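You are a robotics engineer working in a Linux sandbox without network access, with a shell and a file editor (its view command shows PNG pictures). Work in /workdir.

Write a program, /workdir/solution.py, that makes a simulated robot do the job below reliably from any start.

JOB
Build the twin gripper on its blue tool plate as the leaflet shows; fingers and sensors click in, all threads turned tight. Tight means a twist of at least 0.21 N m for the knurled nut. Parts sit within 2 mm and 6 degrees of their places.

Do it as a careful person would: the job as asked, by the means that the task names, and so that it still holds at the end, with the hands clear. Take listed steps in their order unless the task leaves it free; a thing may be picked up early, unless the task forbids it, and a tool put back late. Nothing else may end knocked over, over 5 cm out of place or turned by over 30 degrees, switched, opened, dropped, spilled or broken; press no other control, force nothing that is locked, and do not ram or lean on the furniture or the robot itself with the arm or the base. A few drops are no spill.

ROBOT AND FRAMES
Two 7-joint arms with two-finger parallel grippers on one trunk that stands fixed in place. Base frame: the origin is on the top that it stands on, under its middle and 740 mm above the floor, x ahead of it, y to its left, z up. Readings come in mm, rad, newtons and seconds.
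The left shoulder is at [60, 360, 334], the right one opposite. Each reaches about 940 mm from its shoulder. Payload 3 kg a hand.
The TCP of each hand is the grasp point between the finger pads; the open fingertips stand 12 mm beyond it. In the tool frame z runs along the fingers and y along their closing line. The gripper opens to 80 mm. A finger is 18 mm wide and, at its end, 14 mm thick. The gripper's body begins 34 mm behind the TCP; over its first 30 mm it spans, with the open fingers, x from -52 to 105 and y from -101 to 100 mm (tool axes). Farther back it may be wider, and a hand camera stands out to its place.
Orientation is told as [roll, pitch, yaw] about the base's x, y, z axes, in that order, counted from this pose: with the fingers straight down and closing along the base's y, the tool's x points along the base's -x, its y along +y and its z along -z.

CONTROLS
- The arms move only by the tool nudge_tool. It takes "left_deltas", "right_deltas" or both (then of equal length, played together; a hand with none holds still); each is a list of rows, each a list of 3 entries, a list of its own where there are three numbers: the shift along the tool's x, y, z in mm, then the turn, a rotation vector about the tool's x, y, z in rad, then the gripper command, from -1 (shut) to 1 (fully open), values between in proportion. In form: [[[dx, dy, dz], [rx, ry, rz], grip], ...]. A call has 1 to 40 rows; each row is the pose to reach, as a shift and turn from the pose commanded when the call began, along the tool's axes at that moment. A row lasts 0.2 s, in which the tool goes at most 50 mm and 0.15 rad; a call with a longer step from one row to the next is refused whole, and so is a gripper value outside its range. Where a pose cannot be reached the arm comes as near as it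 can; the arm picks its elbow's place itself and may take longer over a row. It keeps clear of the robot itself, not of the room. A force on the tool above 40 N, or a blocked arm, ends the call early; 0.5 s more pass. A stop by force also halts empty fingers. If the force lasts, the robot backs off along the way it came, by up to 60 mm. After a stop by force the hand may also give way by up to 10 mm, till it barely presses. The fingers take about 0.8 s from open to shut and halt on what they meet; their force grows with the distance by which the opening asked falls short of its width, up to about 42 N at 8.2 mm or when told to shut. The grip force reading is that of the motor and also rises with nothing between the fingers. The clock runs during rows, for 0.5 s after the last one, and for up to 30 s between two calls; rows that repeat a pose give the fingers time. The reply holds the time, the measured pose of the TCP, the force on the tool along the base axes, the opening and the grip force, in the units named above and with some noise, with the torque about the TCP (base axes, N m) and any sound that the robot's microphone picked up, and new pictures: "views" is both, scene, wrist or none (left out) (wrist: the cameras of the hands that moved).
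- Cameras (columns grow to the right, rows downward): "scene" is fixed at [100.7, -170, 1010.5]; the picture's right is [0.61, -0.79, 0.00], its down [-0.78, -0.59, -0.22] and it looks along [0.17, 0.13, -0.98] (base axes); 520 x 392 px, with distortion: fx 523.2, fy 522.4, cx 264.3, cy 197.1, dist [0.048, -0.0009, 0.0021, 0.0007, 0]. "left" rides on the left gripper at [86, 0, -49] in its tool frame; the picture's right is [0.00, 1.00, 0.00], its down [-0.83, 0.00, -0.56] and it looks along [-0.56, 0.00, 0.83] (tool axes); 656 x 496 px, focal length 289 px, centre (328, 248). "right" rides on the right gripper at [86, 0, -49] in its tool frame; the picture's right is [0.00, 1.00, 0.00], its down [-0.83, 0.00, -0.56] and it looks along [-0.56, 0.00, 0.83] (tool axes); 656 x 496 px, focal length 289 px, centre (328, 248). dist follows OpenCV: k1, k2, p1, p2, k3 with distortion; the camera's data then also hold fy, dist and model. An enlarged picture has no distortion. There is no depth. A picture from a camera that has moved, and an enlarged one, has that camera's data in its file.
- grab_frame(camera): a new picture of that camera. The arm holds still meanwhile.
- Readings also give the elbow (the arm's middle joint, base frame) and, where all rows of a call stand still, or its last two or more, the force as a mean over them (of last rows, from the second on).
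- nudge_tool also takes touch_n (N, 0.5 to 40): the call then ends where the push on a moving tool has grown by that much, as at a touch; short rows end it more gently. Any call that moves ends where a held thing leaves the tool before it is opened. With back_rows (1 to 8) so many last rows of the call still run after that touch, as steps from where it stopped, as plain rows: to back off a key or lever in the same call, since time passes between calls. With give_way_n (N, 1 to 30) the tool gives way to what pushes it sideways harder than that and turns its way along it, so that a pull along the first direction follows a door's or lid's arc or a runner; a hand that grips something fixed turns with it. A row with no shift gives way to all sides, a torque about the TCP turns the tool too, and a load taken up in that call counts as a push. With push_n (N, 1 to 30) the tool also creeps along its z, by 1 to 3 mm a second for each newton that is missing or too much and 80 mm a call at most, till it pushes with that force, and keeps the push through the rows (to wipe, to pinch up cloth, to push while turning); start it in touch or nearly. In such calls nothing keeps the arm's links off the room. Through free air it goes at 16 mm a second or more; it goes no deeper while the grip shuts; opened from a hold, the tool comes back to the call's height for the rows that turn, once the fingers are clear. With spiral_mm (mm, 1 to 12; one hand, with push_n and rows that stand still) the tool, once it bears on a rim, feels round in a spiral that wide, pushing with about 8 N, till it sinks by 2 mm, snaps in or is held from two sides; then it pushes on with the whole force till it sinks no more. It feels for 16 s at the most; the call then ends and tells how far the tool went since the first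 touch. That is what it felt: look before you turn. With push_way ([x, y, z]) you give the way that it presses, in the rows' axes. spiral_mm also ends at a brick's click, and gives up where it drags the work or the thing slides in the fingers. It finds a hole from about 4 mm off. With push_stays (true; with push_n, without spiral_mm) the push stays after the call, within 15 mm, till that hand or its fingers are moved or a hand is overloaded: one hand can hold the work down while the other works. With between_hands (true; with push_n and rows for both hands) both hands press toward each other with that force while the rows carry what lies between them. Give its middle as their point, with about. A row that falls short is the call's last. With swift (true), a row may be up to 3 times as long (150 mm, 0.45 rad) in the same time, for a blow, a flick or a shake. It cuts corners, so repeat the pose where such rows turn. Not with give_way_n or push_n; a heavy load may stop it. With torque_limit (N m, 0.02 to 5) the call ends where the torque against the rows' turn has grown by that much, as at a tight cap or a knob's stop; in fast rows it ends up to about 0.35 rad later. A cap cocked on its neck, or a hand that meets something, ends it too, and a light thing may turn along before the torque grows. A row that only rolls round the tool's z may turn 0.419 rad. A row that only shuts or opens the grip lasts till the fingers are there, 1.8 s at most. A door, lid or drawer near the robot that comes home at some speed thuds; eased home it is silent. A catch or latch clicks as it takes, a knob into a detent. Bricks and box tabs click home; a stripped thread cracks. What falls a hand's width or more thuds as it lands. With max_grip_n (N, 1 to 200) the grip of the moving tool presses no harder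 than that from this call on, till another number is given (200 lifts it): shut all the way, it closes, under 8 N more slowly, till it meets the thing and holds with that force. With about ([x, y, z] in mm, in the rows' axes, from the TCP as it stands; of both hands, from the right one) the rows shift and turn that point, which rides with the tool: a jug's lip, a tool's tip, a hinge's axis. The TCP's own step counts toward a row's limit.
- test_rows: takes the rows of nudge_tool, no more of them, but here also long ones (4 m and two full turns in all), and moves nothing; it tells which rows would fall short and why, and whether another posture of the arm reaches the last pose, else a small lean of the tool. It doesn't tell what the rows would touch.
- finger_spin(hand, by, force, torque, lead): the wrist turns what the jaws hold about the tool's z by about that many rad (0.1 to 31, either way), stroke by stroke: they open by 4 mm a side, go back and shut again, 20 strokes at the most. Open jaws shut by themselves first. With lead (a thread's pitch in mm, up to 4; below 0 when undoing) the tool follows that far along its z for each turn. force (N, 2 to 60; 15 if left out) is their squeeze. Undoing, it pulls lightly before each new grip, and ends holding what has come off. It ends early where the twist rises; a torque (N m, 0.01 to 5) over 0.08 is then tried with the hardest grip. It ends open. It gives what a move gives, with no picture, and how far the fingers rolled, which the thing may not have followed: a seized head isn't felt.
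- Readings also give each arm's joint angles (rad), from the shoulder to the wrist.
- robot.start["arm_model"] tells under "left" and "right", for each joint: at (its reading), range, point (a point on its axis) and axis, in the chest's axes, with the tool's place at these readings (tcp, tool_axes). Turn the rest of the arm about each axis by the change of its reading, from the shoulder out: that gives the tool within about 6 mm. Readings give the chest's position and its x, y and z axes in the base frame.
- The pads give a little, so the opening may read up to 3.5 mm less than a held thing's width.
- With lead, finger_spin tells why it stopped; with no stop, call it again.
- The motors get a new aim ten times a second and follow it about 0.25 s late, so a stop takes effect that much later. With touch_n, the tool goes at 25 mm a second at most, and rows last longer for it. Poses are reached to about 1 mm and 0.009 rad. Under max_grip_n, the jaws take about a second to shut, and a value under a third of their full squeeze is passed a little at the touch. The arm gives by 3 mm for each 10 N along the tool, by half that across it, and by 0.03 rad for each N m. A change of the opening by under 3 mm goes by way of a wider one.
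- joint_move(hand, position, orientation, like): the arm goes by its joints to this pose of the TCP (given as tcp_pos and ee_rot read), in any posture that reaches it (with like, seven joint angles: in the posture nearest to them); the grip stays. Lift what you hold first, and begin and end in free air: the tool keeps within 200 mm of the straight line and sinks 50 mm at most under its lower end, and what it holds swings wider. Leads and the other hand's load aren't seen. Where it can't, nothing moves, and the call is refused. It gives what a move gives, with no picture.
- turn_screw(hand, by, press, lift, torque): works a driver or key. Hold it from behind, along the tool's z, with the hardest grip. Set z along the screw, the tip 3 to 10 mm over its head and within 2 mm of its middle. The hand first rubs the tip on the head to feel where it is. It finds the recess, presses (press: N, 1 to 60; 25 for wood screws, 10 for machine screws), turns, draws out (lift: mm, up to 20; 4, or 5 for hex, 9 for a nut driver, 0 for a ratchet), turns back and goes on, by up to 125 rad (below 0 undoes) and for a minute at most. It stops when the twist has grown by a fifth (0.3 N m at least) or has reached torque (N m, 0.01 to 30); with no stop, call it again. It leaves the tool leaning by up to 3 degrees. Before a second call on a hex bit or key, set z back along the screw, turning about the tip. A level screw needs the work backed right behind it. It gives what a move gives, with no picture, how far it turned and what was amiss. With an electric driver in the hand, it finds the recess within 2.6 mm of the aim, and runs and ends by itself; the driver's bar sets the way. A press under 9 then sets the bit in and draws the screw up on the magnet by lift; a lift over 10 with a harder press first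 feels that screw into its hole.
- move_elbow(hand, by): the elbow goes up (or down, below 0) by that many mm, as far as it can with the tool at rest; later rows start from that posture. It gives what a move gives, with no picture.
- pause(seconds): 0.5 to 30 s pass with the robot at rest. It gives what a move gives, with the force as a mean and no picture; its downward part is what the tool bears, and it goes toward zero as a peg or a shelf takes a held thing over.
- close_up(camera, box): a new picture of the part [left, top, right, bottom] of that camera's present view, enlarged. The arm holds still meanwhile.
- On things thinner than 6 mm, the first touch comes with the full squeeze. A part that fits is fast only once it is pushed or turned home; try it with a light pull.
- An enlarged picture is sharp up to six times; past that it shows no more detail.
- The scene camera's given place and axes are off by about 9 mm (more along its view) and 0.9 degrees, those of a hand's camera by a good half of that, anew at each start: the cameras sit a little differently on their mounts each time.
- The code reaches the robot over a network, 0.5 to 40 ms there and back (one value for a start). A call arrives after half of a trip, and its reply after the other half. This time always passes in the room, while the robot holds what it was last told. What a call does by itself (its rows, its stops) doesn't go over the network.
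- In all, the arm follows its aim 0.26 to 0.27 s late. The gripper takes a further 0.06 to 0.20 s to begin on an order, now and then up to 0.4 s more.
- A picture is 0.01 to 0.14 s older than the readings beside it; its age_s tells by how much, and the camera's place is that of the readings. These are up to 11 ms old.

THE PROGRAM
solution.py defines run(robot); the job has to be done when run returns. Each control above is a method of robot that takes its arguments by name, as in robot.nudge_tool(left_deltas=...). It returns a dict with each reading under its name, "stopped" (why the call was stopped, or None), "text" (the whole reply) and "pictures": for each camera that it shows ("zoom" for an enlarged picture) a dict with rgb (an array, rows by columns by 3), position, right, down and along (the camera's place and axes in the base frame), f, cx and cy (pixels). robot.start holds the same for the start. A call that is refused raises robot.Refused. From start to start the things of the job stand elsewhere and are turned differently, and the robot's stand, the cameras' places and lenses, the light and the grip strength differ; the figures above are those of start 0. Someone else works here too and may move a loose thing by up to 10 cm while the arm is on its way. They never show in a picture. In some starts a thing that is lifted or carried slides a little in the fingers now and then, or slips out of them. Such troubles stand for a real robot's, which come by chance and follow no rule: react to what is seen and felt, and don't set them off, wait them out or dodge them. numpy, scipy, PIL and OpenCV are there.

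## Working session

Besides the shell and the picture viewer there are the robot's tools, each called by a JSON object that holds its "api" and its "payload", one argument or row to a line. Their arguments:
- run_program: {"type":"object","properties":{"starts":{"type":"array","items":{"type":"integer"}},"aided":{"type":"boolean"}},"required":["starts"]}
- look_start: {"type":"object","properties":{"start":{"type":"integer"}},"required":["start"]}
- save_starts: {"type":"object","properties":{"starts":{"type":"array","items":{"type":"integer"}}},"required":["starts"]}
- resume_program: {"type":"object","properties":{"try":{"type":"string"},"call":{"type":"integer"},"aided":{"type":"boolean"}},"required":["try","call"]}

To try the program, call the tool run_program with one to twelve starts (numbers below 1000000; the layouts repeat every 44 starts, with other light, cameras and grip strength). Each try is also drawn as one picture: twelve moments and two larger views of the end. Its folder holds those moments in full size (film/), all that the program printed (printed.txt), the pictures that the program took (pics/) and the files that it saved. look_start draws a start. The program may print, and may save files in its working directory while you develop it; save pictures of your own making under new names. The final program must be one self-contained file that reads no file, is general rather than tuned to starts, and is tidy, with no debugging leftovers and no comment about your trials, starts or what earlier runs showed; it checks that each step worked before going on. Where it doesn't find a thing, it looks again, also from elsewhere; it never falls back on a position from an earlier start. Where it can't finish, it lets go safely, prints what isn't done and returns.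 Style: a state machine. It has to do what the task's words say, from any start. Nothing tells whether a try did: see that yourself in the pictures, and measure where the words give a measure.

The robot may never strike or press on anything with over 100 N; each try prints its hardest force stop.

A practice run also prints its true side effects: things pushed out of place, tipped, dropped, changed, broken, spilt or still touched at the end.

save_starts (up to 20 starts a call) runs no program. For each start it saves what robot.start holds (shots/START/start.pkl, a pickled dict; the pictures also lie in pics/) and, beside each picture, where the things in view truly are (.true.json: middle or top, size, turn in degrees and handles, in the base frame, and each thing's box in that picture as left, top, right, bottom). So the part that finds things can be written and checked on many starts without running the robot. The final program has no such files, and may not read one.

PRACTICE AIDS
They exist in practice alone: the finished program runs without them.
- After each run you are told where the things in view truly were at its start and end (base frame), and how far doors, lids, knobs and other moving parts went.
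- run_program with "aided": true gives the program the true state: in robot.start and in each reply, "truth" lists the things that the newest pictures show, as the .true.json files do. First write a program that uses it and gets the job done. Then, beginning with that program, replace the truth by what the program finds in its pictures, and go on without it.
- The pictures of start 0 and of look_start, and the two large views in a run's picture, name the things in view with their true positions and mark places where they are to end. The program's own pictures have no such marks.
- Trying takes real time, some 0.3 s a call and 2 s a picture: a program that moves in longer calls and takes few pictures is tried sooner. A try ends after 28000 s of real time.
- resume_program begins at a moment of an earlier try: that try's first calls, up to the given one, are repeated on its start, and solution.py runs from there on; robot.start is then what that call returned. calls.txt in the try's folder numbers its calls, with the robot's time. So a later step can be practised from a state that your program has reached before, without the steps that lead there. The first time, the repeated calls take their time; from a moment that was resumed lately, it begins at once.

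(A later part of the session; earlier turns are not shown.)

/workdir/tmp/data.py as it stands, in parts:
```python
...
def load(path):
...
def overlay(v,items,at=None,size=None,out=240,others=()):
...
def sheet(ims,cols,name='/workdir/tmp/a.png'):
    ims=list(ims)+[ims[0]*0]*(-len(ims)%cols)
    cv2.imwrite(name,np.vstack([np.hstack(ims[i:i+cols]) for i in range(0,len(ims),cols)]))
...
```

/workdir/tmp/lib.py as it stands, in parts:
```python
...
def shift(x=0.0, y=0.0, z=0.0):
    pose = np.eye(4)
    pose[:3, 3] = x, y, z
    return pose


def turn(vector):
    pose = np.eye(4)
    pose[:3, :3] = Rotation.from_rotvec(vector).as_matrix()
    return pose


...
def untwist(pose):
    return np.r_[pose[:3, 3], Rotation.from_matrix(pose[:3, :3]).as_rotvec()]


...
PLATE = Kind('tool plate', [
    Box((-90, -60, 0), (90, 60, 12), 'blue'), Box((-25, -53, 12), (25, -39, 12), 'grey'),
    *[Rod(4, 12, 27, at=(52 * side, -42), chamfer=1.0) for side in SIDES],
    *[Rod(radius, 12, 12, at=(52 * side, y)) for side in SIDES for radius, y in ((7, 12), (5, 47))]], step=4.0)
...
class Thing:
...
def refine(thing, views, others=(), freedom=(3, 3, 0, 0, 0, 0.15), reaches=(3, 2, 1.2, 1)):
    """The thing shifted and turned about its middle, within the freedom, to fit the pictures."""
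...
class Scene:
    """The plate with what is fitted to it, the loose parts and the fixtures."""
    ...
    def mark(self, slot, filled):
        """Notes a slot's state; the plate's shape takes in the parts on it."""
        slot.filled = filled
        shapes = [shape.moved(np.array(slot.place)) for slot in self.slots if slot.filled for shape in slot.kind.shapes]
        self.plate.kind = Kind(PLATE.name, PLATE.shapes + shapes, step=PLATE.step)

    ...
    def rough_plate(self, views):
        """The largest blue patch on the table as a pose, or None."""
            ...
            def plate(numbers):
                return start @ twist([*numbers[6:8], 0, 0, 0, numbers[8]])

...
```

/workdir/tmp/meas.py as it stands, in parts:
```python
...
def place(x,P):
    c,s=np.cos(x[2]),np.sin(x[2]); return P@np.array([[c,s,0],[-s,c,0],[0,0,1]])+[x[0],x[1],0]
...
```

```bash
cd /workdir && cat src/g_scene.py src/h_plan.py
```

```text
# ---------------------------------------------------------------- what is on the table

@dataclass(eq=False)
class Slot:
    """Where one part belongs."""
    step: int       # in the leaflet
    kind: Kind
    place: tuple    # of the seated part, in the plate's frame
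    depth: float    # how far the part goes in after it reaches the rim
    filled: bool = False

    def __str__(self):
        return f'the {self.kind.name} on the {"left" if self.place[0] < 0 else "right"}'


def leaflet():
    """The parts in the leaflet's order; the plate's label is at -y."""
    return [Slot(step, kind, (52 * side + x, y, z), depth)
            for step, kind, (x, y, z), depth in (
                (2, BUSH, (0, 12, 3), 9), (3, BODY, (0, 12, 12), 15), (4, NUT, (0, -42, 20), 7),
                (5, SENSOR, (0, 47, 4), 8), (6, VEE, (-12.5, 12, 61), 9), (6, FLAT, (12.5, 12, 61), 9))
            for side in SIDES]


class Scene:
    """The plate with what is fitted to it, the loose parts and the fixtures."""
    AREA = (20, -880), (620, 460)
    FOUND, PLAIN = 0.6, 0.74  # the ratings from which a thing counts as seen, and as plainly seen

    def __init__(self):
        self.slots = leaflet()
        self.plate = None
        self.loose, self.stands = [], []
        self.fixtures = self.headroom()
        self.open_mat = None
        self.last_seen = None  # where something went missing

    @staticmethod
    def headroom(*edge):
        """A relief that covers anything which may stand on the table."""
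        relief = Relief.of_room(*edge)
        x, _ = Relief.places()
        np.maximum(relief.heights, np.where(x > 40, np.clip(1.75 * (x - 470), 125, 270), Relief.NOTHING),
                   out=relief.heights)
        return relief

    @property
    def things(self):
        return [self.plate] + self.loose + self.stands

    def others(self, thing):
        return [other for other in self.things if other is not thing]

    def relief(self, *without):
        relief = Relief(self.fixtures.heights)
        for thing in self.things:
            if thing not in without:
                relief.add(thing.points)
        return relief

    def due(self):
        """The open slots of the leaflet's next step."""
        step = min((slot.step for slot in self.slots if not slot.filled), default=None)
        return [slot for slot in self.slots if slot.step == step and not slot.filled]

    def seat(self, slot):
        return self.plate.pose @ shift(*slot.place)

    def mark(self, slot, filled):
        """Notes a slot's state; the plate's shape takes in the parts on it."""
        slot.filled = filled
        shapes = [shape.moved(np.array(slot.place)) for slot in self.slots if slot.filled for shape in slot.kind.shapes]
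        self.plate.kind = Kind(PLATE.name, PLATE.shapes + shapes, step=PLATE.step)

    def missing(self, kind):
        """How many parts of a kind are still needed but not known."""
        return (sum(slot.kind is kind and not slot.filled for slot in self.slots)
                - sum(thing.kind is kind for thing in self.loose))

    @property
    def complete(self):
        return self.plate.rating > 0 and not any(self.missing(kind) > 0 for kind in PARTS)

    def rough_plate(self, views):
        """The largest blue patch on the table as a pose, or None."""
        volume = Volume(views, *self.AREA)
        blue = ndimage.binary_opening(volume.paint('blue', 12) > 0.4, np.ones((7, 7)))
        labels, count = ndimage.label(ndimage.binary_fill_holes(blue))
        sizes = np.bincount(labels[labels > 0], minlength=count + 1)
        if sizes.max() * Relief.CELL ** 2 < 9000:
            return None
        middle, size, angle = cv2.minAreaRect(volume.places[labels == sizes.argmax()].astype(np.float32))
        return shift(*middle) @ turn(np.radians(angle + 90 * (size[0] < size[1])) * Z)

    def calibrate(self, arm, views, rough):
        """Finds how a hand's camera sits on its mount, and the plate with it; tells whether that worked."""
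        results = []
        for start in (rough, rough @ turn(np.pi * Z)):
            def plate(numbers):
                return start @ twist([*numbers[6:8], 0, 0, 0, numbers[8]])

            def as_seen(numbers, view):
                return view.pose @ inverse(twist(numbers[:6])) @ inverse(view.pose) @ plate(numbers)

            arm.mount = np.eye(4)
            numbers = fit(PLATE, views, as_seen, [6, 6, 12, 0.015, 0.015, 0.015, 8, 8, 0.06],
                          [18, 14, 10, 8, 5, 3, 2, 1.2, 1, 1])
            arm.mount = twist(numbers[:6])
            results.append((Thing(PLATE, plate(numbers), rate(PLATE, plate(numbers), views) or 0.0), arm.mount))
        best, arm.mount = max(results, key=lambda result: result[0].rating)
        if best.rating > self.FOUND:
            self.plate = best
        return best.rating > self.FOUND

    def find_stands(self, volume):
        for kind in (FINGER_STAND, SENSOR_STAND):
            found = [refine(guess, volume.views, self.things) for guess in volume.candidates(kind, kind.rests[0], 4)]
            found = [stand for stand in found if stand.rating > self.FOUND
                     and not any(stand.overlaps(thing) for thing in self.things)]
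            self.stands += sorted(found, key=lambda stand: -stand.rating)[:1]

    def search(self, volume):
        """Looks for the missing parts: plain ones on the table first, then also those on top of something."""
        found = []
        for heights, least in (((0,), self.PLAIN), ((6, 12), self.FOUND)):
            guesses = [guess for kind in PARTS if self.missing(kind) > 0 for height in heights
                       for rest in kind.rests for guess in volume.candidates(kind, shift(z=height) @ rest, 4)]
            found += [refine(guess, volume.views, self.things) for guess in guesses if self.has_room(guess)]
            for thing in sorted(found, key=lambda thing: -thing.rating):
                if thing.rating > least - 0.15 and self.missing(thing.kind) > 0 and self.has_room(thing):
                    thing = self.settle(thing, volume.views)
                    self.loose += [thing] * (thing.rating > least)

    def track(self, views, focus=None, held=()):
        """Checks the things in view; fits the one in focus anew, and forgets those that are gone."""
        for thing in [self.plate] + self.loose:
            others = self.things + list(held)
            corners = carry(thing.pose, thing.kind.coarse)
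            near = [view for view in views if view.scale(thing.middle) > 0.7
                    and view.sees(corners, self.others(thing) + list(held)).mean() > (0.1 if thing is self.plate else 0.6)]
            rating = rate(thing.kind, thing.pose, near, others) if near else None
            if rating is None or (thing is not focus and rating > self.FOUND):
                continue
            seen = refine(thing, near, others)
            if seen.rating < self.PLAIN:
                wider = refine(thing, near, others, (8, 8, 0, 0, 0, 0.2), (12, 8, 5, 3, 2, 1.2, 1))
                seen = wider if wider.rating > seen.rating + 0.03 else seen
            if seen.rating > self.FOUND:
                thing.pose, thing.rating = seen.pose, seen.rating
            elif thing is focus or seen.rating < self.FOUND - 0.15:
                self.lose(thing)

    def lose(self, thing):
        self.last_seen = thing.middle
        if thing is self.plate:
            self.plate.rating = 0.0
        elif thing in self.loose:
            self.loose.remove(thing)

    def find_plate(self, views):
        """Looks for the plate after it has been moved."""
        rough = self.rough_plate(views)
        if rough is not None:
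            seen = max((refine(Thing(self.plate.kind, pose), views, (), (10, 10, 0, 0, 0, 0.1), (14, 9, 5, 3, 2, 1.2, 1))
                        for pose in (rough, rough @ turn(np.pi * Z))), key=lambda thing: thing.rating)
            if seen.rating > self.FOUND:
                self.plate.pose, self.plate.rating = seen.pose, seen.rating

    def has_room(self, thing):
        in_the_open = self.open_mat is None or self.open_mat[Relief.cells(thing.middle)]
        return in_the_open and not any(thing.overlaps(other) for other in self.things)

    def settle(self, thing, views):
        """The thing flat on the table, unless it fits the pictures clearly better raised or leaning."""
        flat = refine(Thing(thing.kind, shift(z=-thing.points[:, 2].min()) @ thing.pose), views, self.things)
        raised = refine(thing, views, self.things, (3, 3, 5, 0.1, 0.1, 0.15), (5, 3, 2, 1.2, 1))
        return raised if raised.rating > flat.rating + 0.04 and raised.points[:, 2].min() > -1.5 else flat

    def map_fixtures(self, volume):
        """Takes what is neither mat nor a known thing for a fixture; those in front are leaning leaflets."""
        x, y = np.moveaxis(volume.places, -1, 0)
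        mat = volume.paint('mat', 0)
        known = Relief()
        for thing in self.things:
            known.add(thing.points)
        edge = y[ndimage.binary_opening(mat > 0.5, np.ones((9, 9)))].min()
        on_table = y > edge
        unknown = (mat < 0.15) & on_table & (x > 150) & (known.widen(4)[volume.window] < 0)
        unknown = ndimage.binary_opening(np.pad(unknown, 11, 'edge'), np.ones((21, 21)))[11:-11, 11:-11]
        behind_front = Relief.CELL * np.cumsum(ndimage.maximum_filter1d(unknown & (x > 440), 21, axis=1), axis=0)
        heights = np.where(unknown, np.where(x > 440, np.minimum(2 * behind_front + 8, 270), 100), Relief.NOTHING)
        self.fixtures = self.headroom(edge)
        self.fixtures.heights[volume.window] = np.maximum(Relief.of_room(edge).heights[volume.window], heights)
        self.open_mat = np.zeros(Relief.SIZE, bool)
        self.open_mat[volume.window] = on_table & ~unknown


# ---------------------------------------------------------------- planning

@dataclass(eq=False)
class Grasp:
    pose: np.ndarray  # of the tool, in the part's frame
    width: float
    merit: float

    @property
    def lean(self):
        """The angle between the fingers and the part's axis."""
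        return np.arccos(np.clip(-self.pose[2, 2], -1, 1))


def finger_grips(side):
    return [((4 * side, 0, 31), Y, 16, 1.0), ((4 * side, 0, 44), Y, 16, 0.8), ((4 * side, 0, 42), X, 8, 0.6),
            ((2 * side, 0, 26.5), Z, 53, 0.5)]


GRIPS = {  # a point between the pads, their closing line, the part's width there and a merit
    BUSH: [((0, 0, 15.5), X, 12, 1.0), ((0, 0, 9.5), Z, 19, 0.5)],
    BODY: [((0, 0, 34), Y, 28, 1.0), ((0, 0, 34), X, 46, 0.9), ((0, 0, 29), Z, 58, 0.5)],
    NUT: [((0, 0, 13), X, 28, 1.0), ((0, 0, 8), Z, 16, 0.5)],
    SENSOR: [((0, 0, 42), X, 14, 1.0), ((0, 0, 50), X, 14, 0.8), ((0, 0, 29), Z, 58, 0.5)],
    VEE: finger_grips(1), FLAT: finger_grips(-1)}


@functools.cache
def grasps(kind):
    """The ways to hold a part, from all round each closing line and more or less deep in the fingers."""
    found = []
    for point, axis, width, merit in GRIPS[kind]:
        approach, count = (X, 1 if kind.rounded else 12) if axis is Z else (-Z, 48)
        for sign, angle, (back, share) in itertools.product(
                (1,) if kind.rounded and axis is X else SIDES, circle(count), ((7, 1.0), (9.5, 0.7), (12, 0.3))):
            frame = np.eye(4)
            frame[:3, :3] = np.c_[np.cross(sign * axis, approach), sign * axis, approach]
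            pose = shift(*point) @ frame @ turn(angle * Y) @ shift(z=-back)
            points = carry(inverse(pose), kind.points)
            on_pads = points[(abs(points[:, 0]) < 8) & (abs(points[:, 2] - 2.5) < 8), 1]
            if (min((side * on_pads > width / 2 - 1).sum() for side in SIDES) > 3
                    and not any(box.holds(points, 3).any() for box in HAND)
                    and not any(box.holds(points).any() for box in finger_boxes(width + 0.5))):
                found.append(Grasp(pose, width, merit * share))
    return found


def spins(kind, pose):
    """The poses that are the same as the given one for a part of this kind."""
    return [pose @ turn(angle * Z) for angle in circle(24 if kind.rounded else 1)]


@dataclass(eq=False)
class Pick:
    thing: Thing
    arm: Arm
    grasp: Grasp
    pose: np.ndarray   # the thing's, as the grasp sees it
    opening: float
    hover: np.ndarray  # the arm's posture above it
    merit: float


@dataclass(eq=False)
class Place:
    pose: np.ndarray   # where the part is to be
    hover: np.ndarray
    merit: float
    slot: Slot = None  # none for a place on the table
    stroke: float = 0.0  # how far a nut can be turned there in one go


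class Planner:
    """Decides which part to take next, with which arm and grasp, and where to put it."""
    HOVER = 75.0     # above a part that is to be taken
    OVER_RIM = 25.0  # above the place that a part is carried to
    RELEASE = 7.0    # how far the fingers open to let go
    GOOD = 0.05      # a merit with which no better way is sought

    def __init__(self, scene, arms):
        self.scene, self.arms = scene, arms

    def picks(self, thing, relief, choice):
        """The best way to take a thing for each arm and grasp, the best first."""
        found = {}
        alone = Relief().add(thing.points)
        for width, (gap, share) in itertools.product({grip[2] for grip in GRIPS[thing.kind]}, ((13, 1.0), (8, 0.7))):
            ways = [(grasp, pose) for grasp in choice if grasp.width == width
                    for pose in spins(thing.kind, thing.pose)[::1 if grasp.lean < 0.01 else 2]
                    if self.workable(pose @ grasp.pose, width + gap)]
            tools = np.array([pose @ grasp.pose for grasp, pose in ways]).reshape(-1, 4, 4)
            clear = np.flatnonzero(alone.clearance(carry(tools, hand_points(width + 13)), (2,)) > 1)
            for arm in self.arms:
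                _, hovers, merits = arm.postures(tools[clear], relief, width + gap, self.HOVER)
                for i, hover, merit in zip(clear, hovers, merits):
                    grasp, pose = ways[i]
                    merit *= share * grasp.merit * tools[i, 2, 2] ** 2 * (1 - 0.02 * abs(hover[6] + 0.8))
                    if merit > (found[arm, grasp].merit if (arm, grasp) in found else 0):
                        found[arm, grasp] = Pick(thing, arm, grasp, pose, width + gap, hover, merit)
        return sorted(found.values(), key=lambda pick: -pick.merit)

    @staticmethod
    def workable(tool, opening):
        """Whether the fingers close on the level and the hand stays off the table."""
        if abs(tool[2, 1]) > 0.12 or tool[2, 2] > -0.25:
            return False
        fingers, hand = (min((box.corners @ tool[2, :3]).min() for box in boxes) + tool[2, 3]
                         for boxes in (finger_boxes(opening), HAND))
        return fingers > 1.2 and hand > 4

    def fitting(self, arm, grasp, slot, relief):
        """The best way to put a held part into its slot, or None."""
        poses = np.array(spins(slot.kind, self.scene.seat(slot)))
        low, hovers, merits = arm.postures(poses @ grasp.pose, relief, grasp.width + self.RELEASE,
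                                           slot.depth + self.OVER_RIM)
        strokes = np.zeros(len(poses))
        if slot.kind is NUT:
            merits, strokes = self.strokes(low, merits)
        plate, rim = self.scene.plate, np.add([slot.place], (0, 0, slot.depth + 2))
        eyes = carry(inverse(plate.pose), (poses @ grasp.pose @ CAMERA)[:, :3, 3])
        merits = merits * [0.4 if plate.kind.blocks(rim, eye)[0] else 1.0 for eye in eyes]
        best = merits.argmax()
        return Place(poses[best], hovers[best], merits[best], slot, strokes[best]) if merits[best] > 0 else None

    @staticmethod
    def strokes(postures, merits):
        """For each of a ring of postures the merit and the angle of a clockwise stroke from there."""
        pitch = 2 * np.pi / len(merits)
        joined = abs(postures - np.roll(postures, 1, axis=0)).max(1) < 1.5 * pitch
        least, best, angles = merits, np.zeros(len(merits)), np.zeros(len(merits))
        for steps in range(1, 7):
            least = np.where(np.roll(joined, steps - 1), np.minimum(least, np.roll(merits, steps)), 0)
            value = least * (steps / 6) ** 0.8
            better = (value > best) & (steps > 1)
            best[better], angles[better] = value[better], steps * pitch
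        return best, angles

    def viewpoints(self, arm, target, relief, tilts, ranges, opening):
        """Postures from which a hand's camera looks at a point: each with its merit, its yaw and its range."""
        ways = list(itertools.product(circle(12), tilts, ranges))
        cameras = [shift(*target) @ turn(yaw * Z) @ DOWN @ turn(-tilt * Y) @ turn(np.pi / 2 * Z) @ shift(z=-length)
                   for yaw, tilt, length in ways]
        joints, _, merits = arm.postures(np.array(cameras) @ inverse(CAMERA), relief, opening)
        return [(merit, posture, yaw, length) for merit, posture, (yaw, _, length) in zip(merits, joints, ways) if merit > 0]

    def spots(self, relief):
        """Free places on the mat, well apart, the roomiest first."""
        x, y = Relief.places()
        free = self.scene.open_mat & (relief.widen(4) < 0)
        room = Relief.CELL * ndimage.distance_transform_edt(free)
        room[(x < 150) | (x > 480) | (np.hypot(x - 60, abs(y) - 360) < 200)] = 0
        spots = []
        while len(spots) < 12 and room.max() > 28:
            best = np.unravel_index(room.argmax(), room.shape)
            spots.append((x[best], y[best], room[best]))
            room[np.hypot(x - x[best], y - y[best]) < 80] = 0
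        return spots

    def set_downs(self, arm, grasp, kind, rest, relief, spots):
        """For each spot the best way to set a held part down there, resting as given."""
        rests = [pose for pose in spins(kind, rest) if self.workable(pose @ grasp.pose, grasp.width + 13)][:1]
        extent = np.linalg.norm(carry(rest, kind.points)[:, :2], axis=1).max()
        places = []
        for pose, (x, y, room) in itertools.product(rests, spots):
            if room > extent + 12:
                poses = np.array([shift(x, y) @ turn(yaw * Z) @ pose for yaw in circle(12)])
                _, hovers, merits = arm.postures(poses @ grasp.pose, relief, grasp.width + 13, self.HOVER)
                best = merits.argmax()
                places.append(Place(poses[best], hovers[best], merits[best] * min(1.0, 0.6 + room / 150)))
        return [place for place in places if place.merit > 0]

    def direct(self, thing, slots, relief):
        """The best way to take a part straight to one of the slots: its merit, a pick and a place."""
        best = 0.0, None, None
        for lean, share in ((0.01, 1.0), (0.8, 0.4))[:1 if thing.kind is NUT else 2]:
            choice = [grasp for grasp in grasps(thing.kind) if grasp.lean <= lean and round(grasp.lean / 0.131) % 2 == 0]
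            for pick, slot in itertools.product(self.picks(thing, relief, choice), slots):
                if slot.kind is thing.kind and share * pick.merit > best[0]:
                    place = self.fitting(pick.arm, pick.grasp, slot, relief)
                    if place and share * pick.merit * place.merit > best[0]:
                        best = share * pick.merit * place.merit, pick, place
            if best[0] > 2 * self.GOOD:
                break
        return best

    def transfers(self, thing, relief, rests):
        """Ways to take a thing and set it down elsewhere, the best first."""
        spots = self.spots(relief)
        for rest in rests:
            options = []
            picks = self.picks(thing, relief, [grasp for grasp in grasps(thing.kind) if any(
                self.workable(pose @ grasp.pose, grasp.width + 13) for pose in spins(thing.kind, rest)[::6])])
            for arm in self.arms:
                useful = [pick for pick in picks if pick.arm is arm]
                options += [(pick.merit * place.merit, pick, place) for pick in useful[:3]
                            for place in self.set_downs(arm, pick.grasp, thing.kind, rest, relief, spots)]
            best = {}
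            for option in sorted(options, key=lambda option: -option[0]):
                best.setdefault(tuple(option[2].pose[:2, 3] // 80), option)
            yield from list(best.values())[:8]

    def indirect(self, thing, slots, relief, stops):
        """The first move of a way to a slot with so many set-downs."""
        if stops == 0:
            return self.direct(thing, slots, relief)
        best = 0.0, None, None
        rests = thing.kind.rests[:1] if stops == 1 else thing.kind.rests
        for merit, pick, place in itertools.islice(self.transfers(thing, relief, rests), 10):
            if merit > best[0]:
                merit *= min(1.0, 2 * self.indirect(Thing(thing.kind, place.pose), slots, relief, stops - 1)[0])
                best = max(best, (merit, pick, place), key=lambda option: option[0])
            if best[0] > 4 * self.GOOD:
                break
        return best

    def place_for(self, arm, pick, place, held):
        """A new place for a part that is already in the fingers: its slot if that works, else the mat."""
        kind, relief = pick.thing.kind, self.scene.relief()
        grasp = Grasp(inverse(held), pick.grasp.width, 1.0)
        options = [self.fitting(arm, grasp, place.slot, relief)] if place.slot else []
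        for rest in kind.rests:
            if not any(options):
                options = self.set_downs(arm, grasp, kind, rest, relief, self.spots(relief))
        return max(filter(None, options), key=lambda option: option.merit, default=None)

    def next_move(self, slots):
        """A pick and a place that bring the job on, or None."""
        parts = [thing for thing in self.scene.loose if any(slot.kind is thing.kind for slot in slots)]
        best = 0.0, None, None
        for stops, share in enumerate((1.0, 0.4, 0.2)):
            for thing in parts:
                merit, pick, place = self.indirect(thing, slots, self.scene.relief(thing), stops)
                best = max(best, (share * merit, pick, place), key=lambda option: option[0])
            if best[0] > share * self.GOOD:
                break
        return best if best[1] else None
```

```bash
cd /workdir && cat src/i_build.py; cat dev_log.py dev_record.py build.py
```

```text
# ---------------------------------------------------------------- the job

class Builder:
    """The state machine: each state is a method that returns the next state."""
    LOOKOUTS = {'left': ((450, 20), (450, 230), (250, 330), (220, 160), (170, 20)),
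                'right': ((220, -170), (450, -190), (450, -400), (270, -360), (430, -620), (220, -640))}
    PUSH = {BUSH: 18, BODY: 18, NUT: 6, SENSOR: 26, VEE: 26, FLAT: 26}  # N
    TIGHT = 0.3  # N m
    MOST_TROUBLES, MOST_PICKS, MOST_SEARCHES = 25, 45, 4

    def __init__(self, robot):
        left, right = self.arms = Arm(robot, 'left'), Arm(robot, 'right')
        left.other, right.other = right, left
        self.scene = Scene()
        self.planner = Planner(self.scene, [])
        self.arm = right
        self.views = []
        self.pick = self.place = None
        self.held = self.gripped = None  # the held part's pose in the tool frame, now and when it was taken
        self.troubles = self.picks = self.searches = self.tries = 0

    def run(self):
        state = self.begin
        while state:
            state = self.step(state)

    def step(self, state):
        try:
            return state()
        except Trouble as trouble:
            self.troubles += 1
            print(f'{state.__name__}: {trouble}')
            return self.recover if self.troubles < self.MOST_TROUBLES else self.finish if state != self.finish else None

    # -- helpers

    def use(self, arm, relief):
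        """Makes room for an arm by parking the other one."""
        self.arm = arm
        arm.other.park(relief)

    def visit(self, arm, options, relief):
        """Goes to the first of some viewpoints that has a free way; returns that one or None."""
        for option in options[:4]:
            try:
                arm.travel(option[1], relief)
                return option
            except NoWay:
                continue
        return None

    def overview(self, arms):
        """Pictures of the whole mat from above."""
        views, relief = [], self.scene.headroom()
        offset = 45 * np.array([np.cos(2.4 * self.searches), np.sin(2.4 * self.searches)]) * (self.searches > 0)
        for arm in arms:
            self.use(arm, relief)
            for lookout in self.LOOKOUTS[arm.side]:
                if lookout[1] < -450 and Volume(views, np.subtract(lookout, 50), np.add(lookout, 50)).paint('mat', 0).mean() < 0.15:
                    continue
                options = self.planner.viewpoints(arm, (*(lookout + offset), 0), relief, (0,), (360,), round(arm.width))
                if self.visit(arm, sorted(options, key=lambda option: 0.12 * abs(option[1] - arm.joints).max() - option[0]), relief):
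                    views.append(arm.look())
        return views

    def look_round(self, arm, target, count, relief, ranges, span):
        """Pictures of a place from sides that differ as much as the arm allows; each takes in the given span."""
        options = self.planner.viewpoints(arm, target, relief, (0.25, 0.55, 0.85), ranges, round(arm.width))
        views, yaws = [], []
        for _ in range(count):
            def appeal(option):
                merit, joints, yaw, length = option
                novelty = min([abs(np.sin((yaw - old) / 2)) for old in yaws], default=1.0)
                return min(merit, 0.8) * (novelty + 0.1) * ranges[0] / length - 0.02 * abs(joints - arm.joints).max()

            options.sort(key=appeal, reverse=True)
            option = self.visit(arm, options, relief)
            options = [other for other in (options if option else options[4:]) if other is not option]
            if option:
                yaws.append(option[2])
                views.append(arm.look(target, max(1.0, option[3] * PICTURE[1] / FOCAL / span)))
        return views

    def in_hand(self):
        return [] if self.held is None else [Thing(self.pick.thing.kind, self.arm.pose @ self.held)]

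    def holding(self):
        return self.held is not None and self.arm.width > 0.5 * self.pick.grasp.width and self.arm.squeeze > 10

    def check_hold(self):
        if not self.holding():
            raise Trouble(f'the {self.pick.thing.kind.name} is not in the fingers')

    def let_go(self):
        self.held, self.arm.load = None, np.zeros((0, 3))

    def sight_hold(self, view):
        """Finds how the part sits in the fingers: as it was gripped, unless it has plainly slid down."""
        kind = self.pick.thing.kind
        plumb = turn(np.arctan2(-view.tool[2, 0], -view.tool[2, 2]) * Y)

        def attempt(slid, tipped, spreads):
            def held(numbers):
                return plumb @ twist(numbers + (0, 0, slid, 0, tipped, 0)) @ inverse(plumb) @ self.gripped

            numbers = fit(kind, [view], lambda numbers, _: view.tool @ held(numbers), spreads, (2.5, 1.5, 1, 0.7))
            support = view.edge_support(kind, view.tool @ held(numbers), ())
            return support.sum() / (len(support) + 1), abs(numbers[0]), held(numbers)

        support, aside, self.held = attempt(0, 0, (1.0, 0.4, 0.05, 0.004, 0.01, 0.004))
        best = max((attempt(slid, tipped, (0.4, 0.4, 2.5, 0.004, 0.03, 0.004)) for slid in (1.5, 4, 7, 10, 13)
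                    for tipped in ((0,) if kind.rounded else (-0.08, 0, 0.08))), key=lambda result: result[0])
        if best[0] > support + (0.05 if aside < 1.3 else -0.03):
            support, _, self.held = best
        self.arm.load = carry(self.held, kind.coarse)
        return support

    def follow_plate(self, view, parts):
        """Finds the plate anew, and with it the place of the part."""
        plate, before = self.scene.plate, self.scene.plate.pose
        self.scene.track([view], plate, parts)
        if plate.rating == 0:
            raise Trouble('the plate is not where it was')
        seat, self.place.pose = self.place.pose, plate.pose @ inverse(before) @ self.place.pose
        if np.linalg.norm(untwist(inverse(seat) @ self.place.pose) / (12, 12, 12, 1, 1, 0.1)) > 1:
            raise Trouble('the plate has moved')

    def sight(self):
        """Looks at the held part and at the plate; returns the tool's pose that puts the one into the other."""
        self.check_hold()
        view = self.arm.look()
        self.sight_hold(view)
        self.follow_plate(view, self.in_hand())
        return self.place.pose @ inverse(self.held)

    def sight_seated(self):
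        """Looks at the part after the fingers have left it; returns it as it is seen."""
        slot, view = self.place.slot, self.arm.look()
        self.follow_plate(view, [Thing(slot.kind, self.place.pose)])
        return max((refine(Thing(slot.kind, shift(z=height) @ self.place.pose), [view], self.scene.things,
                           (0.1, 0.1, 3, 0, 0, 0), (3, 2, 1, 0.7)) for height in spread(0, slot.depth, 4)),
                   key=lambda thing: thing.rating)

    # -- finding the things

    def begin(self):
        for arm in self.arms:
            arm.move(shift(430, np.clip(arm.pose[1, 3], -620, 620), max(arm.pose[2, 3], 340)) @ DOWN, opening=0)
        return self.survey

    def survey(self):
        self.views = self.overview(self.arms)
        return self.calibrate

    def calibrate(self):
        """Finds the plate, and by it how each hand's camera sits."""
        rough, relief = self.scene.rough_plate(self.views), self.scene.headroom()
        for arm in self.arms[::-1] * 2:
            if rough is not None and arm not in self.planner.arms:
                self.use(arm, relief)
                views = self.look_round(arm, carry(rough, [12 * Z])[0], 3, relief, (290, 380, 480), 270)
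                if len(views) > 1 and self.scene.calibrate(arm, views + [v for v in self.views if v.arm is arm], rough):
                    self.planner.arms.append(arm)
        if not self.planner.arms:
            self.searches += 1
            return self.survey if self.searches < self.MOST_SEARCHES else self.finish
        return self.take_stock

    def take_stock(self):
        volume = Volume([view for view in self.views if view.arm in self.planner.arms], *Scene.AREA)
        self.scene.find_stands(volume)
        self.scene.search(volume)
        self.scene.map_fixtures(volume)
        self.views = []
        return self.choose

    def find(self):
        """Looks for what is missing: first round the place where it was, then all over the mat."""
        scene = self.scene
        self.searches += 1
        if self.searches > self.MOST_SEARCHES:
            return self.finish
        if self.searches == 1 and scene.last_seen is not None:
            views = self.look_round(self.arm, scene.last_seen * (1, 1, 0), 3, scene.headroom(), (300, 400), 700)
            area = scene.last_seen[:2] - 240, scene.last_seen[:2] + 240
        else:
            views, area = self.overview(self.planner.arms if self.held is None else [self.arm]), Scene.AREA
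        scene.track(views)
        if scene.plate.rating == 0:
            scene.find_plate(views)
        if self.held is None:
            scene.search(Volume(views, *area))
        return self.choose

    # -- moving a part

    def choose(self):
        scene = self.scene
        if scene.plate.rating == 0 or (self.held is None and not scene.complete):
            return self.find
        self.searches = 0
        if self.held is not None:
            self.place = self.planner.place_for(self.arm, self.pick, self.place, self.held)
            return self.deliver if self.place else self.finish
        if not scene.due():
            return self.inspect
        self.picks += 1
        move = self.planner.next_move(scene.due()) if self.picks <= self.MOST_PICKS else None
        if not move:
            return self.finish
        _, self.pick, self.place = move
        return self.approach

    def approach(self):
        """Goes above the part and looks at it from there."""
        pick, relief = self.pick, self.scene.relief()
        arm, thing = pick.arm, pick.thing
        self.use(arm, relief)
        arm.move(opening=pick.opening)
        arm.travel(pick.hover, relief)
        before = thing.pose
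        self.scene.track([arm.look()], thing)
        change = thing.pose @ inverse(before)
        if not self.scene.complete or distance(thing.pose, before) > 6 or abs(change[1, 0]) > 0.2:
            return self.choose
        pick.pose = change @ pick.pose
        return self.grip

    def grip(self):
        arm, pick = self.arm, self.pick
        goal = pick.pose @ pick.grasp.pose
        arm.move(shift(z=50) @ goal, step=20)
        if not arm.move(goal, step=4, touch_n=6):
            raise Trouble(f'the fingers met something on their way to the {pick.thing.kind.name}')
        arm.move(opening=0, max_grip_n=200)
        self.scene.lose(pick.thing)
        if not -4 < arm.width - pick.grasp.width < 2:
            raise Trouble(f'the fingers did not get the {pick.thing.kind.name}')
        offset = (inverse(arm.pose) @ goal)[:3, 3] * (1, 0, 1)
        self.held = self.gripped = shift(*offset) @ inverse(pick.grasp.pose)
        arm.load = carry(self.held, pick.thing.kind.coarse)
        arm.rise(8, step=4)
        arm.rise(Planner.HOVER - 8, step=20)
        self.tries = 0
        return self.deliver

    def deliver(self):
        self.check_hold()
        self.arm.travel(self.place.hover, self.scene.relief())
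        self.check_hold()
        return self.insert if self.place.slot else self.set_down

    def set_down(self):
        """Puts the part on the mat, for another grasp or the other hand."""
        arm, kind = self.arm, self.pick.thing.kind
        self.sight_hold(arm.look())
        goal = self.place.pose @ inverse(self.held)
        arm.move(shift(z=8) @ goal, step=20)
        self.check_hold()
        arm.move(shift(z=-5) @ goal, step=0.7, touch_n=2.5)
        arm.ease()
        arm.move(opening=self.pick.grasp.width + 13, rest=2)
        thing = Thing(kind, self.place.pose)
        self.let_go()
        self.scene.loose.append(thing)
        arm.rise(Planner.HOVER, step=15)
        self.scene.track([arm.look()], thing)
        return self.choose

    def insert(self):
        """Lines the part up by sight and pushes it in."""
        arm, slot = self.arm, self.place.slot
        if self.tries == 0:
            arm.move(shift(z=slot.depth + 8) @ self.sight(), step=8)
        goal = self.sight()
        if self.tries > 1:
            goal = shift(0.9 * np.cos(2.4 * self.tries), 0.9 * np.sin(2.4 * self.tries)) @ goal
        arm.move(shift(z=slot.depth + 3) @ goal, step=2)
        arm.move(shift(z=-12) @ goal, step=0.9, touch_n=self.PUSH[slot.kind])
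        self.check_hold()
        if slot.kind is NUT:
            return self.start_nut
        if self.height() < 3:
            return self.release
        self.tries += 1
        arm.move(shift(z=slot.depth + 7) @ goal, step=4)
        if self.tries > 4:
            self.place.slot = None
            raise Trouble(f'{slot} does not go in')
        return self.insert

    def height(self):
        """How far the held part is above its seat."""
        return (self.arm.pose @ self.held - self.place.pose)[2, 3]

    def start_nut(self):
        """Gives the nut its first turn on the stud, and leaves it there."""
        arm = self.arm
        arm.move(arm.aim @ turn(self.place.stroke * Z), roll=0.2, push_n=6, torque_limit=0.1)
        arm.ease()
        arm.move(opening=self.pick.grasp.width + Planner.RELEASE)
        self.let_go()
        self.tries = 0
        return self.screw

    def screw(self):
        """Runs the nut down by a few strokes with a light grip, which slips before it drags the plate."""
        arm, grasp = self.arm, self.pick.grasp
        seen = self.sight_seated()
        arm.move(self.place.pose @ grasp.pose, step=4)
        self.tries += 1
        if self.tries > 25:
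            raise Trouble('the nut does not run down')
        if arm.wind(self.place.stroke, grasp.width - 3, grasp.width + Planner.RELEASE, push_n=5, torque_limit=0.1):
            return self.screw
        return self.tighten

    def tighten(self):
        """Turns the nut on in small steps till the twist is high enough."""
        arm, grasp = self.arm, self.pick.grasp
        arm.ease()
        arm.move(opening=grasp.width + Planner.RELEASE)
        self.sight_seated()
        arm.move(self.place.pose @ grasp.pose, step=4)
        arm.move(opening=0)
        arm.move(push_n=15, rest=4)
        for _ in range(int(self.place.stroke / 0.04)):
            arm.move(arm.aim @ turn(0.04 * Z), roll=0.02, rest=3, torque_limit=self.TIGHT)
            if arm.moment[2] > self.TIGHT:
                return self.release
        self.tries += 1
        if self.tries > 25:
            raise Trouble('the nut does not get tight')
        return self.tighten

    def release(self):
        """Lets go, and looks whether the part sits in its place."""
        arm, slot, scene = self.arm, self.place.slot, self.scene
        arm.ease()
        arm.move(opening=self.pick.grasp.width + Planner.RELEASE, rest=1)
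        self.let_go()
        arm.rise(55, step=15)
        seen = self.sight_seated()
        if seen.rating > Scene.FOUND - 0.1 and seen.pose[2, 3] < slot.place[2] + 1.8:
            scene.mark(slot, True)
        elif seen.rating > Scene.FOUND:
            scene.loose.append(seen)
        else:
            scene.last_seen = seen.middle
        return self.choose

    # -- ends

    def recover(self):
        """After trouble: rises clear, with the part if it is still in the fingers."""
        arm = self.arm
        arm.pause()
        if self.held is not None and not self.holding():
            self.scene.last_seen = arm.pose[:3, 3]
            self.let_go()
        if self.held is None and arm.squeeze > 10 and arm.width > 2:
            arm.move(opening=arm.width + 10)
        if arm.pose[2, 3] < 130:
            arm.move(shift(z=130 - arm.pose[2, 3]) @ arm.pose, step=15)
        self.tries = 0
        return self.choose if self.scene.open_mat is not None else self.survey

    def inspect(self):
        return self.finish

    def finish(self):
        for slot in self.scene.slots:
            if not slot.filled:
                print(f'not done: {slot}')
        for arm in (self.arm, self.arm.other):
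            arm.park(self.scene.relief() if self.scene.plate else self.scene.fixtures)
        return None


def run(robot):
    Builder(robot).run()


HALF = True
LOG = open('log.txt', 'w')
def note(*a): print(*a, file=LOG, flush=True)
def sixs(p): v = untwist(p); return f'{v[:3]} {np.degrees(v[3:]).round(1)}'

def run(robot):
    robot = Recorder(robot)
    b = Builder(robot)
    t00 = time.time()
    if HALF:
        def due():
            L = [s for s in b.scene.slots if s.place[0] < 0 and not s.filled]
            return [s for s in L if s.step == min(x.step for x in L)]
        b.scene.due = due
    step0 = b.step
    def step(state):
        robot.tag = state.__name__; t0 = time.time()
        note(f'== {state.__name__} call {len(robot.log)} t={robot.last["t"]:.0f} real={t0-t00:.0f}')
        nxt = step0(state)
        if state.__name__ == 'choose' and nxt == b.approach:
            p, q = b.pick, b.place
            note(f'   PLAN {p.arm.side} {p.thing.kind.name} at {p.thing.middle.round()} lean {np.degrees(p.grasp.lean):.0f} w{p.grasp.width} open {p.opening} m{p.merit:.2f} q{p.hover} -> {q.slot or q.pose[:2,3].round()} m{q.merit:.2f} stroke {np.degrees(q.stroke):.0f}')
        if state.__name__ == 'take_stock':
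            S = b.scene
            note('   stock', [(t.kind.name, round(t.rating, 2)) for t in S.things])
            pickle.dump(dict(start={k: v for k, v in robot.start.items() if k != 'pictures'}, things=[(t.kind.name, t.pose) for t in S.things], heights=S.fixtures.heights, open_mat=S.open_mat), open('scene.pkl', 'wb'))
        if state.__name__ == 'calibrate':
            robot.mounts = {a.side: a.mount for a in b.planner.arms}
            pickle.dump(robot.mounts, open('mounts.pkl', 'wb'))
            note('   mounts', [(a.side, sixs(a.mount)) for a in b.planner.arms])
        return nxt
    b.step = step
    play0 = Arm.play
    def play(arm, rows, **kw):
        ok = play0(arm, rows, **kw)
        tail = [l for l in arm.text.split('chest axes')[-1].split('\n')[1:] if not l.startswith('stop')]
        if robot.tag in ('insert', 'start_nut', 'screw', 'tighten', 'release', 'set_down') or tail or (arm.stopped):
            rel = ''
            if b.place: rel = ('part-place ' + str(((arm.pose @ b.held) - b.place.pose)[:3, 3].round(1))) if b.held is not None else 'tool ' + str((lambda v: np.r_[v[:3], 57.3 * v[3:]].round(1))(untwist(inverse(b.place.pose @ b.pick.grasp.pose) @ arm.pose)))
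            note(f'   mv#{len(robot.log)-1}', ' '.join(f'{k[:5]}{v}' for k, v in kw.items()), rel, 'F', arm.force.round(1), f'Mz{arm.moment[2]:.2f} w{arm.width:.1f} sq{arm.squeeze:.0f}', (arm.stopped or '').replace('stopped in ', '').replace(' hand)', ')')[:60], *[l[:90] for l in tail])
        return ok
    Arm.play = play
    hold0 = b.sight_hold
    def sight_hold(view):
        r = hold0(view)
        v = untwist(b.held @ inverse(b.gripped)); k = b.pick.thing.kind
        mid = carry(view.tool @ b.held, [k.middle])[0]
        tr = min((t for t in robot.last.get('truth') or [] if t['name'] == k.name), key=lambda t: np.linalg.norm(t['centre'] - mid), default=None)
        note(f'      hold {np.r_[v[:3], v[3:] * 57.3].round(1)} s={r:.2f}', f'true-est {(tr["centre"] - mid).round(1)} h {np.diff(tr["foot_top_z"])}' if tr else '')
        return r
    b.sight_hold = sight_hold
    follow0 = b.follow_plate
    def follow_plate(view, parts):
        p0 = b.scene.plate.pose
        try: follow0(view, parts)
        finally:
            v = untwist(inverse(p0) @ b.scene.plate.pose)
            note(f'      plate d {v[:2].round(1)} {v[5] * 57.3:.1f} r={b.scene.plate.rating:.2f}')
    b.follow_plate = follow_plate
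    seated0 = b.sight_seated
    def sight_seated():
        t = seated0()
        tr = min((x for x in robot.last.get('truth') or [] if x['name'] == t.kind.name), key=lambda x: np.linalg.norm(x['centre'] - t.middle), default=None)
        note(f'      seated {t.kind.name} dz {t.pose[2, 3] - b.place.pose[2, 3]:.2f} r={t.rating:.2f}', f'true {tr["foot_top_z"]} yaw {tr["yaw"]}' if tr else '')
        return t
    b.sight_seated = sight_seated
    lose0 = Scene.lose
    def lose(s, thing):
        if robot.tag != 'grip': note('   LOST', thing.kind.name, thing.middle.round())
        lose0(s, thing)
    Scene.lose = lose
    import builtins
    def say(*a, **k):
        if 'file' not in k: note('   !!', *a)
        else: builtins.print(*a, **k)
    globals()['print'] = say
    try:
        b.run()
    except Exception:
        note(traceback.format_exc()); builtins.print(traceback.format_exc()[-150:])
    robot.save()
    builtins.print(f'filled {sum(s.filled for s in b.scene.slots)} picks {b.picks} troubles {b.troubles} t={robot.last["t"]:.0f} real={time.time()-t00:.0f}')


# ---------------------------------------------------------------- development only
import pickle, time, traceback
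np.set_printoptions(suppress=True, precision=2, linewidth=200)


class Recorder:
    def __init__(self, robot):
        self.robot, self.start, self.Refused, self.log = robot, robot.start, robot.Refused, []
        self.last = dict(robot.start)
        self.log.append(('start', {}, self.pack(robot.start), ''))
        self.tag = ''

    def pack(self, reply):
        out = dict(reply)
        out['pictures'] = {k: {**p, 'rgb': cv2.imencode('.png', p['rgb'])[1].tobytes()} for k, p in (reply.get('pictures') or {}).items()}
        return out

    def __getattr__(self, name):
        def call(**kw):
            try:
                reply = getattr(self.robot, name)(**kw)
            except self.Refused as x:
                self.log.append((name, kw, str(x), self.tag))
                raise
            self.log.append((name, kw, self.pack(reply), self.tag))
            self.last.update(reply)
            return reply
        return call

    def save(self):
        pickle.dump(self.log, open('log.pkl', 'wb'))
import sys,glob
# usage: build.py [extra files...]  -> solution.py
s=''.join(open(f).read() for f in sorted(glob.glob('/workdir/src/*.py'))+sys.argv[1:])
open('/workdir/solution.py','w').write(s); compile(s,'solution.py','exec'); print(len(s.split('\n')),'lines')
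```

```bash
cd /workdir && cat tmp/data.py && cat tmp/sim.py && cat tmp/mkscene.py && ls tmp tmp/scenes runs | head -120 && grep -n "LOST\|== find\|!!" runs/016_start8/log.txt | head -40
```

```text
import sys,pickle,glob,time; sys.path.insert(0,'/workdir')
import numpy as np,cv2
src=''.join(open(f).read() for f in sorted(glob.glob('/workdir/src/*.py')))
open('/workdir/tmp/lib.py','w').write(src)
from lib import *
np.set_printoptions(suppress=True, precision=2, linewidth=200)
KINDS_BY_NAME={k.name:k for k in (PLATE,BUSH,BODY,NUT,SENSOR,VEE,FLAT)}
class Fake:
    Refused=Exception
def load(path):
    log=pickle.load(open(f'/workdir/runs/{path}/log.pkl','rb'))
    f=Fake(); f.start=log[0][2]; arms={s:Arm(f,s) for s in('left','right')}; arms['left'].other,arms['right'].other=arms['right'],arms['left']
    views=[];T={}
    for i,(name,kw,r,tag) in enumerate(log):
        if not isinstance(r,dict): continue
        for t in r.get('truth') or []: T[t['name'],tuple(t['centre'])]=t
        if 'left_tcp_pos' in r:
            for a in arms.values(): a.read(r)
        if name in('grab_frame','close_up'):
            p=dict(list(r['pictures'].values())[0]); p['rgb']=cv2.imdecode(np.frombuffer(p['rgb'],np.uint8),1)
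            v=View(p,arms[kw['camera']]); v.tag=tag; v.truth=r.get('truth'); v.n=i; views.append(v)
    return arms,views,list(T.values())
def true_pose(t):
    k=KINDS_BY_NAME[t['name']]
    return shift(t['centre'][0],t['centre'][1],t['foot_top_z'][0])@turn(np.radians(t['yaw'])*Z)@k.rests[0]
def overlay(v,items,at=None,size=None,out=240,others=()):
    im=v.rgb[:,:,::-1]
    if at is None: M=np.array([[1,0,0],[0,1,0.]]); dim=(656,496)
    else:
        u=v.project([at])[0]; s=out/(size*v.scale(np.array(at))); M=np.array([[s,0,out/2-s*u[0]],[0,s,out/2-s*u[1]]]); dim=(out,out)
    im=cv2.warpAffine(im,M,dim,flags=cv2.INTER_CUBIC)
    for k,pose in items:
        e=v.edges_of(k,pose,others)
        for u in v.project(carry(pose,e[:,:3]))@M[:,:2].T+M[:,2]: cv2.circle(im,tuple((u*16).round().astype(int)),10,(255,0,255),-1,cv2.LINE_AA,4)
    return im[::-1,::-1].copy()
def sheet(ims,cols,name='/workdir/tmp/a.png'):
    ims=list(ims)+[ims[0]*0]*(-len(ims)%cols)
    cv2.imwrite(name,np.vstack([np.hstack(ims[i:i+cols]) for i in range(0,len(ims),cols)]))
SETS=['013_start0','013_start30']+[f'014_start{s}' for s in (19,21,38,12,4,40,47,13,16,46)]
# planner-only simulation on saved scenes
from data import *
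ALL={k.name:k for k in PARTS+(PLATE,FINGER_STAND,SENSOR_STAND)}
def make(n):
    d=pickle.load(open(f'/workdir/tmp/scenes/{n}.pkl','rb'))
    f=Fake(); f.start=d['start']; arms=[Arm(f,x) for x in('left','right')]; arms[0].other,arms[1].other=arms[1],arms[0]
    S=Scene(); S.fixtures=Relief(d['heights']); S.open_mat=d['open_mat']; T=[Thing(ALL[k],p) for k,p in d['things']]
    S.plate=T[0]; S.loose=[t for t in T if t.kind in PARTS]; S.stands=[t for t in T[1:] if t.kind not in PARTS]
    return arms,S
if __name__=='__main__':
  for n in sys.argv[1:]:
    arms,S=make(n); P=Planner(S,arms); out=[]; t0=time.time(); slow=0
    while S.due() and len(out)<24:
        t1=time.time(); m=P.next_move(S.due()); slow=max(slow,time.time()-t1)
        if not m:
            sl=S.due()[0]; th=min([t for t in S.loose if t.kind is sl.kind],key=lambda t:len(P.picks(t,S.relief(t))))
            out.append(f'STUCK({sl},picks {len(P.picks(th,S.relief(th)))} at {th.middle.round()})'); S.loose.remove(th); S.mark(sl,True); continue
        merit,pick,place=m; S.loose.remove(pick.thing); tilt=np.degrees(np.arccos(-np.clip((pick.pose@pick.grasp.pose)[2,2],-1,1)))
        out.append(f"{pick.arm.side[0]}{pick.thing.kind.name.split()[-1 if 'finger' not in pick.thing.kind.name else 0][:3]}{'' if place.slot else f'>set{tilt:.0f}'}:{pick.merit*100:.0f}/{place.merit*100:.0f}"+(f's{np.degrees(place.stroke):.0f}' if place.stroke else ''))
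        if len(sys.argv)<3: print(out[-1],round(time.time()-t1,1),flush=True)
        if place.slot: S.mark(place.slot,True)
        else: S.loose.append(Thing(pick.thing.kind,place.pose))
    print(n,f'{time.time()-t0:.0f}s/{slow:.0f}s',' '.join(out),flush=True)
from data import *
import gc,os
os.makedirs('scenes',exist_ok=True)
for path in (sys.argv[1:] or SETS):
    arms,views,T=load(path); t0=time.time(); S=Scene()
    vs=[v for v in views if v.tag=='survey']; rough=S.rough_plate(vs)
    ok={a:S.calibrate(a,[v for v in views if v.arm is a and v.tag!='park'],rough) for a in arms.values() if not ('19' in path and a.side=='left')}
    vs=[v for v in vs if ok.get(v.arm)]
    V=Volume(vs,*S.AREA); S.find_stands(V); S.search(V); S.map_fixtures(V)
    n=int(path.split('start')[1])%44
    print(path,len(S.loose),[round(t.rating,2) for t in S.loose if t.rating<.76],round(time.time()-t0))
    pickle.dump(dict(start={k:v for k,v in arms['left'].robot.start.items() if k!='pictures'},things=[(t.kind.name,t.pose) for t in S.things],heights=S.fixtures.heights,open_mat=S.open_mat),open(f'scenes/{n}.pkl','wb')); del V; gc.collect()
runs:
002_start1
005_start0
006_start0
007_start0
008_start0
009_start0
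010_start0
011_start0
012_start0
013_start0
013_start19
013_start30
014_start12
014_start13
014_start16
014_start19
014_start21
014_start38
014_start4
014_start40
014_start46
014_start47
015_start0
015_start12
016_start0
016_start12
016_start6
016_start8
017_start8
018_start8
019_start8

tmp:
a.png
b.png
base.py
cal.pkl
cal_r0.npy
col.npy
d1.py
data.py
dbg.py
e0.py
e1.py
e2.py
e3.py
jm.py
jm2.py
kin.py
l8.txt
lay.py
leaf.py
lib.py
m0.png
m1.png
m1.py
m2.py
m3.py
meas.py
mkscene.py
mont.py
o1.txt
o2.txt
prof.py
reach.py
scenes
sim.py
t0.py
t1.py
t2.py
t3.py
t4.py
t5.py
t6.py
t7.py
top.py

tmp/scenes:
0.pkl
12.pkl
13.pkl
16.pkl
19.pkl
2.pkl
21.pkl
3.pkl
30.pkl
38.pkl
4.pkl
40.pkl
631:   LOST tool plate [324. -49.  35.]
633:   !! insert: the plate is not where it was
636:== find call 630 t=1102 real=2645
637:   LOST tool plate [324. -49.  35.]
639:== find call 636 t=1110 real=2666
640:   LOST tool plate [324. -49.  35.]
642:== find call 646 t=1119 real=2690
643:   LOST tool plate [324. -49.  35.]
645:== find call 656 t=1130 real=2717
646:   LOST tool plate [324. -49.  35.]
649:   !! deliver: stopped (left hand): the held thing left the tool; the commanded pose is now the measured one
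652:== find call 669 t=1148 real=2754
729:   !! not done: the centring bush on the right
730:   !! not done: the gripper body on the right
731:   !! not done: the knurled nut on the right
732:   !! not done: the sleeve sensor on the right
733:   !! not done: the vee finger on the right
734:   !! not done: the flat finger on the right
```

```bash
cd /workdir/tmp && cat > fp.py <<'E'
from data import *
arms,views,T=load('016_start8')
M=pickle.load(open('../runs/016_start8/mounts.pkl','rb'))
for s,m in M.items(): arms[s].mount=m
S=Scene(); S.plate=Thing(PLATE,shift(324,-49)@turn(np.radians(-100)*Z))
for sl in S.slots:
    if sl.place[0]<0 and sl.step<=4: S.mark(sl,True)
for lo,hi in ((630,636),(636,646),(646,656)):
    vs=[v for v in views if lo<=v.n<hi]
    print([v.n for v in vs],[round(v.focal) for v in vs], [v.opening for v in vs])
    rough=S.rough_plate(vs)
    print(None if rough is None else untwist(rough))
    if rough is not None:
        for pose in (rough, rough @ turn(np.pi * Z)):
            t=refine(Thing(S.plate.kind, pose), vs, (), (10, 10, 0, 0, 0, 0.1), (14, 9, 5, 3, 2, 1.2, 1)); print(untwist(t.pose),t.rating)
    true=shift(360,-48)@turn(np.radians(-109)*Z)
    t=refine(Thing(S.plate.kind,true),vs); print('true',untwist(t.pose),t.rating)
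vs=[v for v in views if 629<=v.n<646]
sheet([cv2.resize(overlay(v,[(S.plate.kind,t.pose)]),None,fx=.6,fy=.6) for v in vs],4)
E
python fp.py; sed -n 625,660p ../runs/016_start8/log.txt | cut -c1-200
```

```text
[631, 633, 635] [289, 289, 289] [13.6, 13.6, 13.6]
[355.22 -62.02   0.     0.     0.     1.24]
[354.64 -62.54   0.     0.     0.     1.24] 0.31885322215222317
[355.18 -60.91   0.    -0.    -0.    -1.9 ] 0.45261658645324127
true [360.05 -46.99   0.    -0.    -0.    -1.9 ] 0.8665250675125334
[637, 639, 641, 643, 645] [289, 289, 289, 289, 289] [13.6, 13.6, 13.6, 13.6, 13.6]
[352.   -71.     0.     0.     0.     1.25]
[350.59 -74.67   0.     0.     0.     1.24] 0.3351826605593863
[351.93 -70.98   0.    -0.    -0.    -1.9 ] 0.39448739004014977
true [360.11 -47.35   0.    -0.    -0.    -1.9 ] 0.748638638618135
[647, 649, 651, 653, 655] [289, 289, 289, 289, 289] [13.6, 13.6, 13.6, 13.6, 13.6]
None
true [360.24 -47.51   0.    -0.    -0.    -1.9 ] 0.7746690020245874
   PLAN left sleeve sensor at [177.  14.  29.] lean 0 w14 open 27 m0.30 q[ 1.24 -0.08  0.    2.84  0.    0.39 -0.85] -> the sleeve sensor on the left m0.63 stroke 0
== approach call 614 t=1073 real=2608
== grip call 621 t=1089 real=2622
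== deliver call 626 t=1096 real=2632
== insert call 627 t=1099 real=2639
      hold [ 0.1 -0.3  2.6  0.1  1.   0. ] s=0.19 true-est [-8.7  1.4  7.5] h [62.]
   LOST tool plate [324. -49.  35.]
      plate d [-0.  0.] 0.0 r=0.00
   !! insert: the plate is not where it was
== recover call 628 t=1099 real=2640
== choose call 630 t=1102 real=2645
== find call 630 t=1102 real=2645
   LOST tool plate [324. -49.  35.]
== choose call 636 t=1110 real=2666
== find call 636 t=1110 real=2666
   LOST tool plate [324. -49.  35.]
== choose call 646 t=1119 real=2690
== find call 646 t=1119 real=2690
   LOST tool plate [324. -49.  35.]
== choose call 656 t=1130 real=2717
== find call 656 t=1130 real=2717
   LOST tool plate [324. -49.  35.]
== choose call 666 t=1139 real=2742
== deliver call 666 t=1139 real=2742
   !! deliver: stopped (left hand): the held thing left the tool; the commanded pose is now the measured one
== recover call 668 t=1147 real=2753
== choose call 669 t=1148 real=2754
== find call 669 t=1148 real=2754
== choose call 675 t=1156 real=2769
   PLAN left sleeve sensor at [ 229. -392.   29.] lean 45 w14 open 27 m0.48 q[0.99 0.96 0.31 1.29 0.68 0.93 1.27] -> [186. 204.] m1.00 stroke 0
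== approach call 675 t=1156 real=2780
== grip call 678 t=1177 real=2800
== deliver call 683 t=1184 real=2811
== set_down call 684 t=1188 real=2817
      hold [-0.  -0.1 -0.   0.  -0.3  0. ] s=0.90 true-est [-0.2  0.2 -0.2] h [58.]
   mv#685  part-place [ 0.7 -0.   7.9] F [-0.5 -0.4 -0.9] Mz0.00 w13.4 sq20 
```

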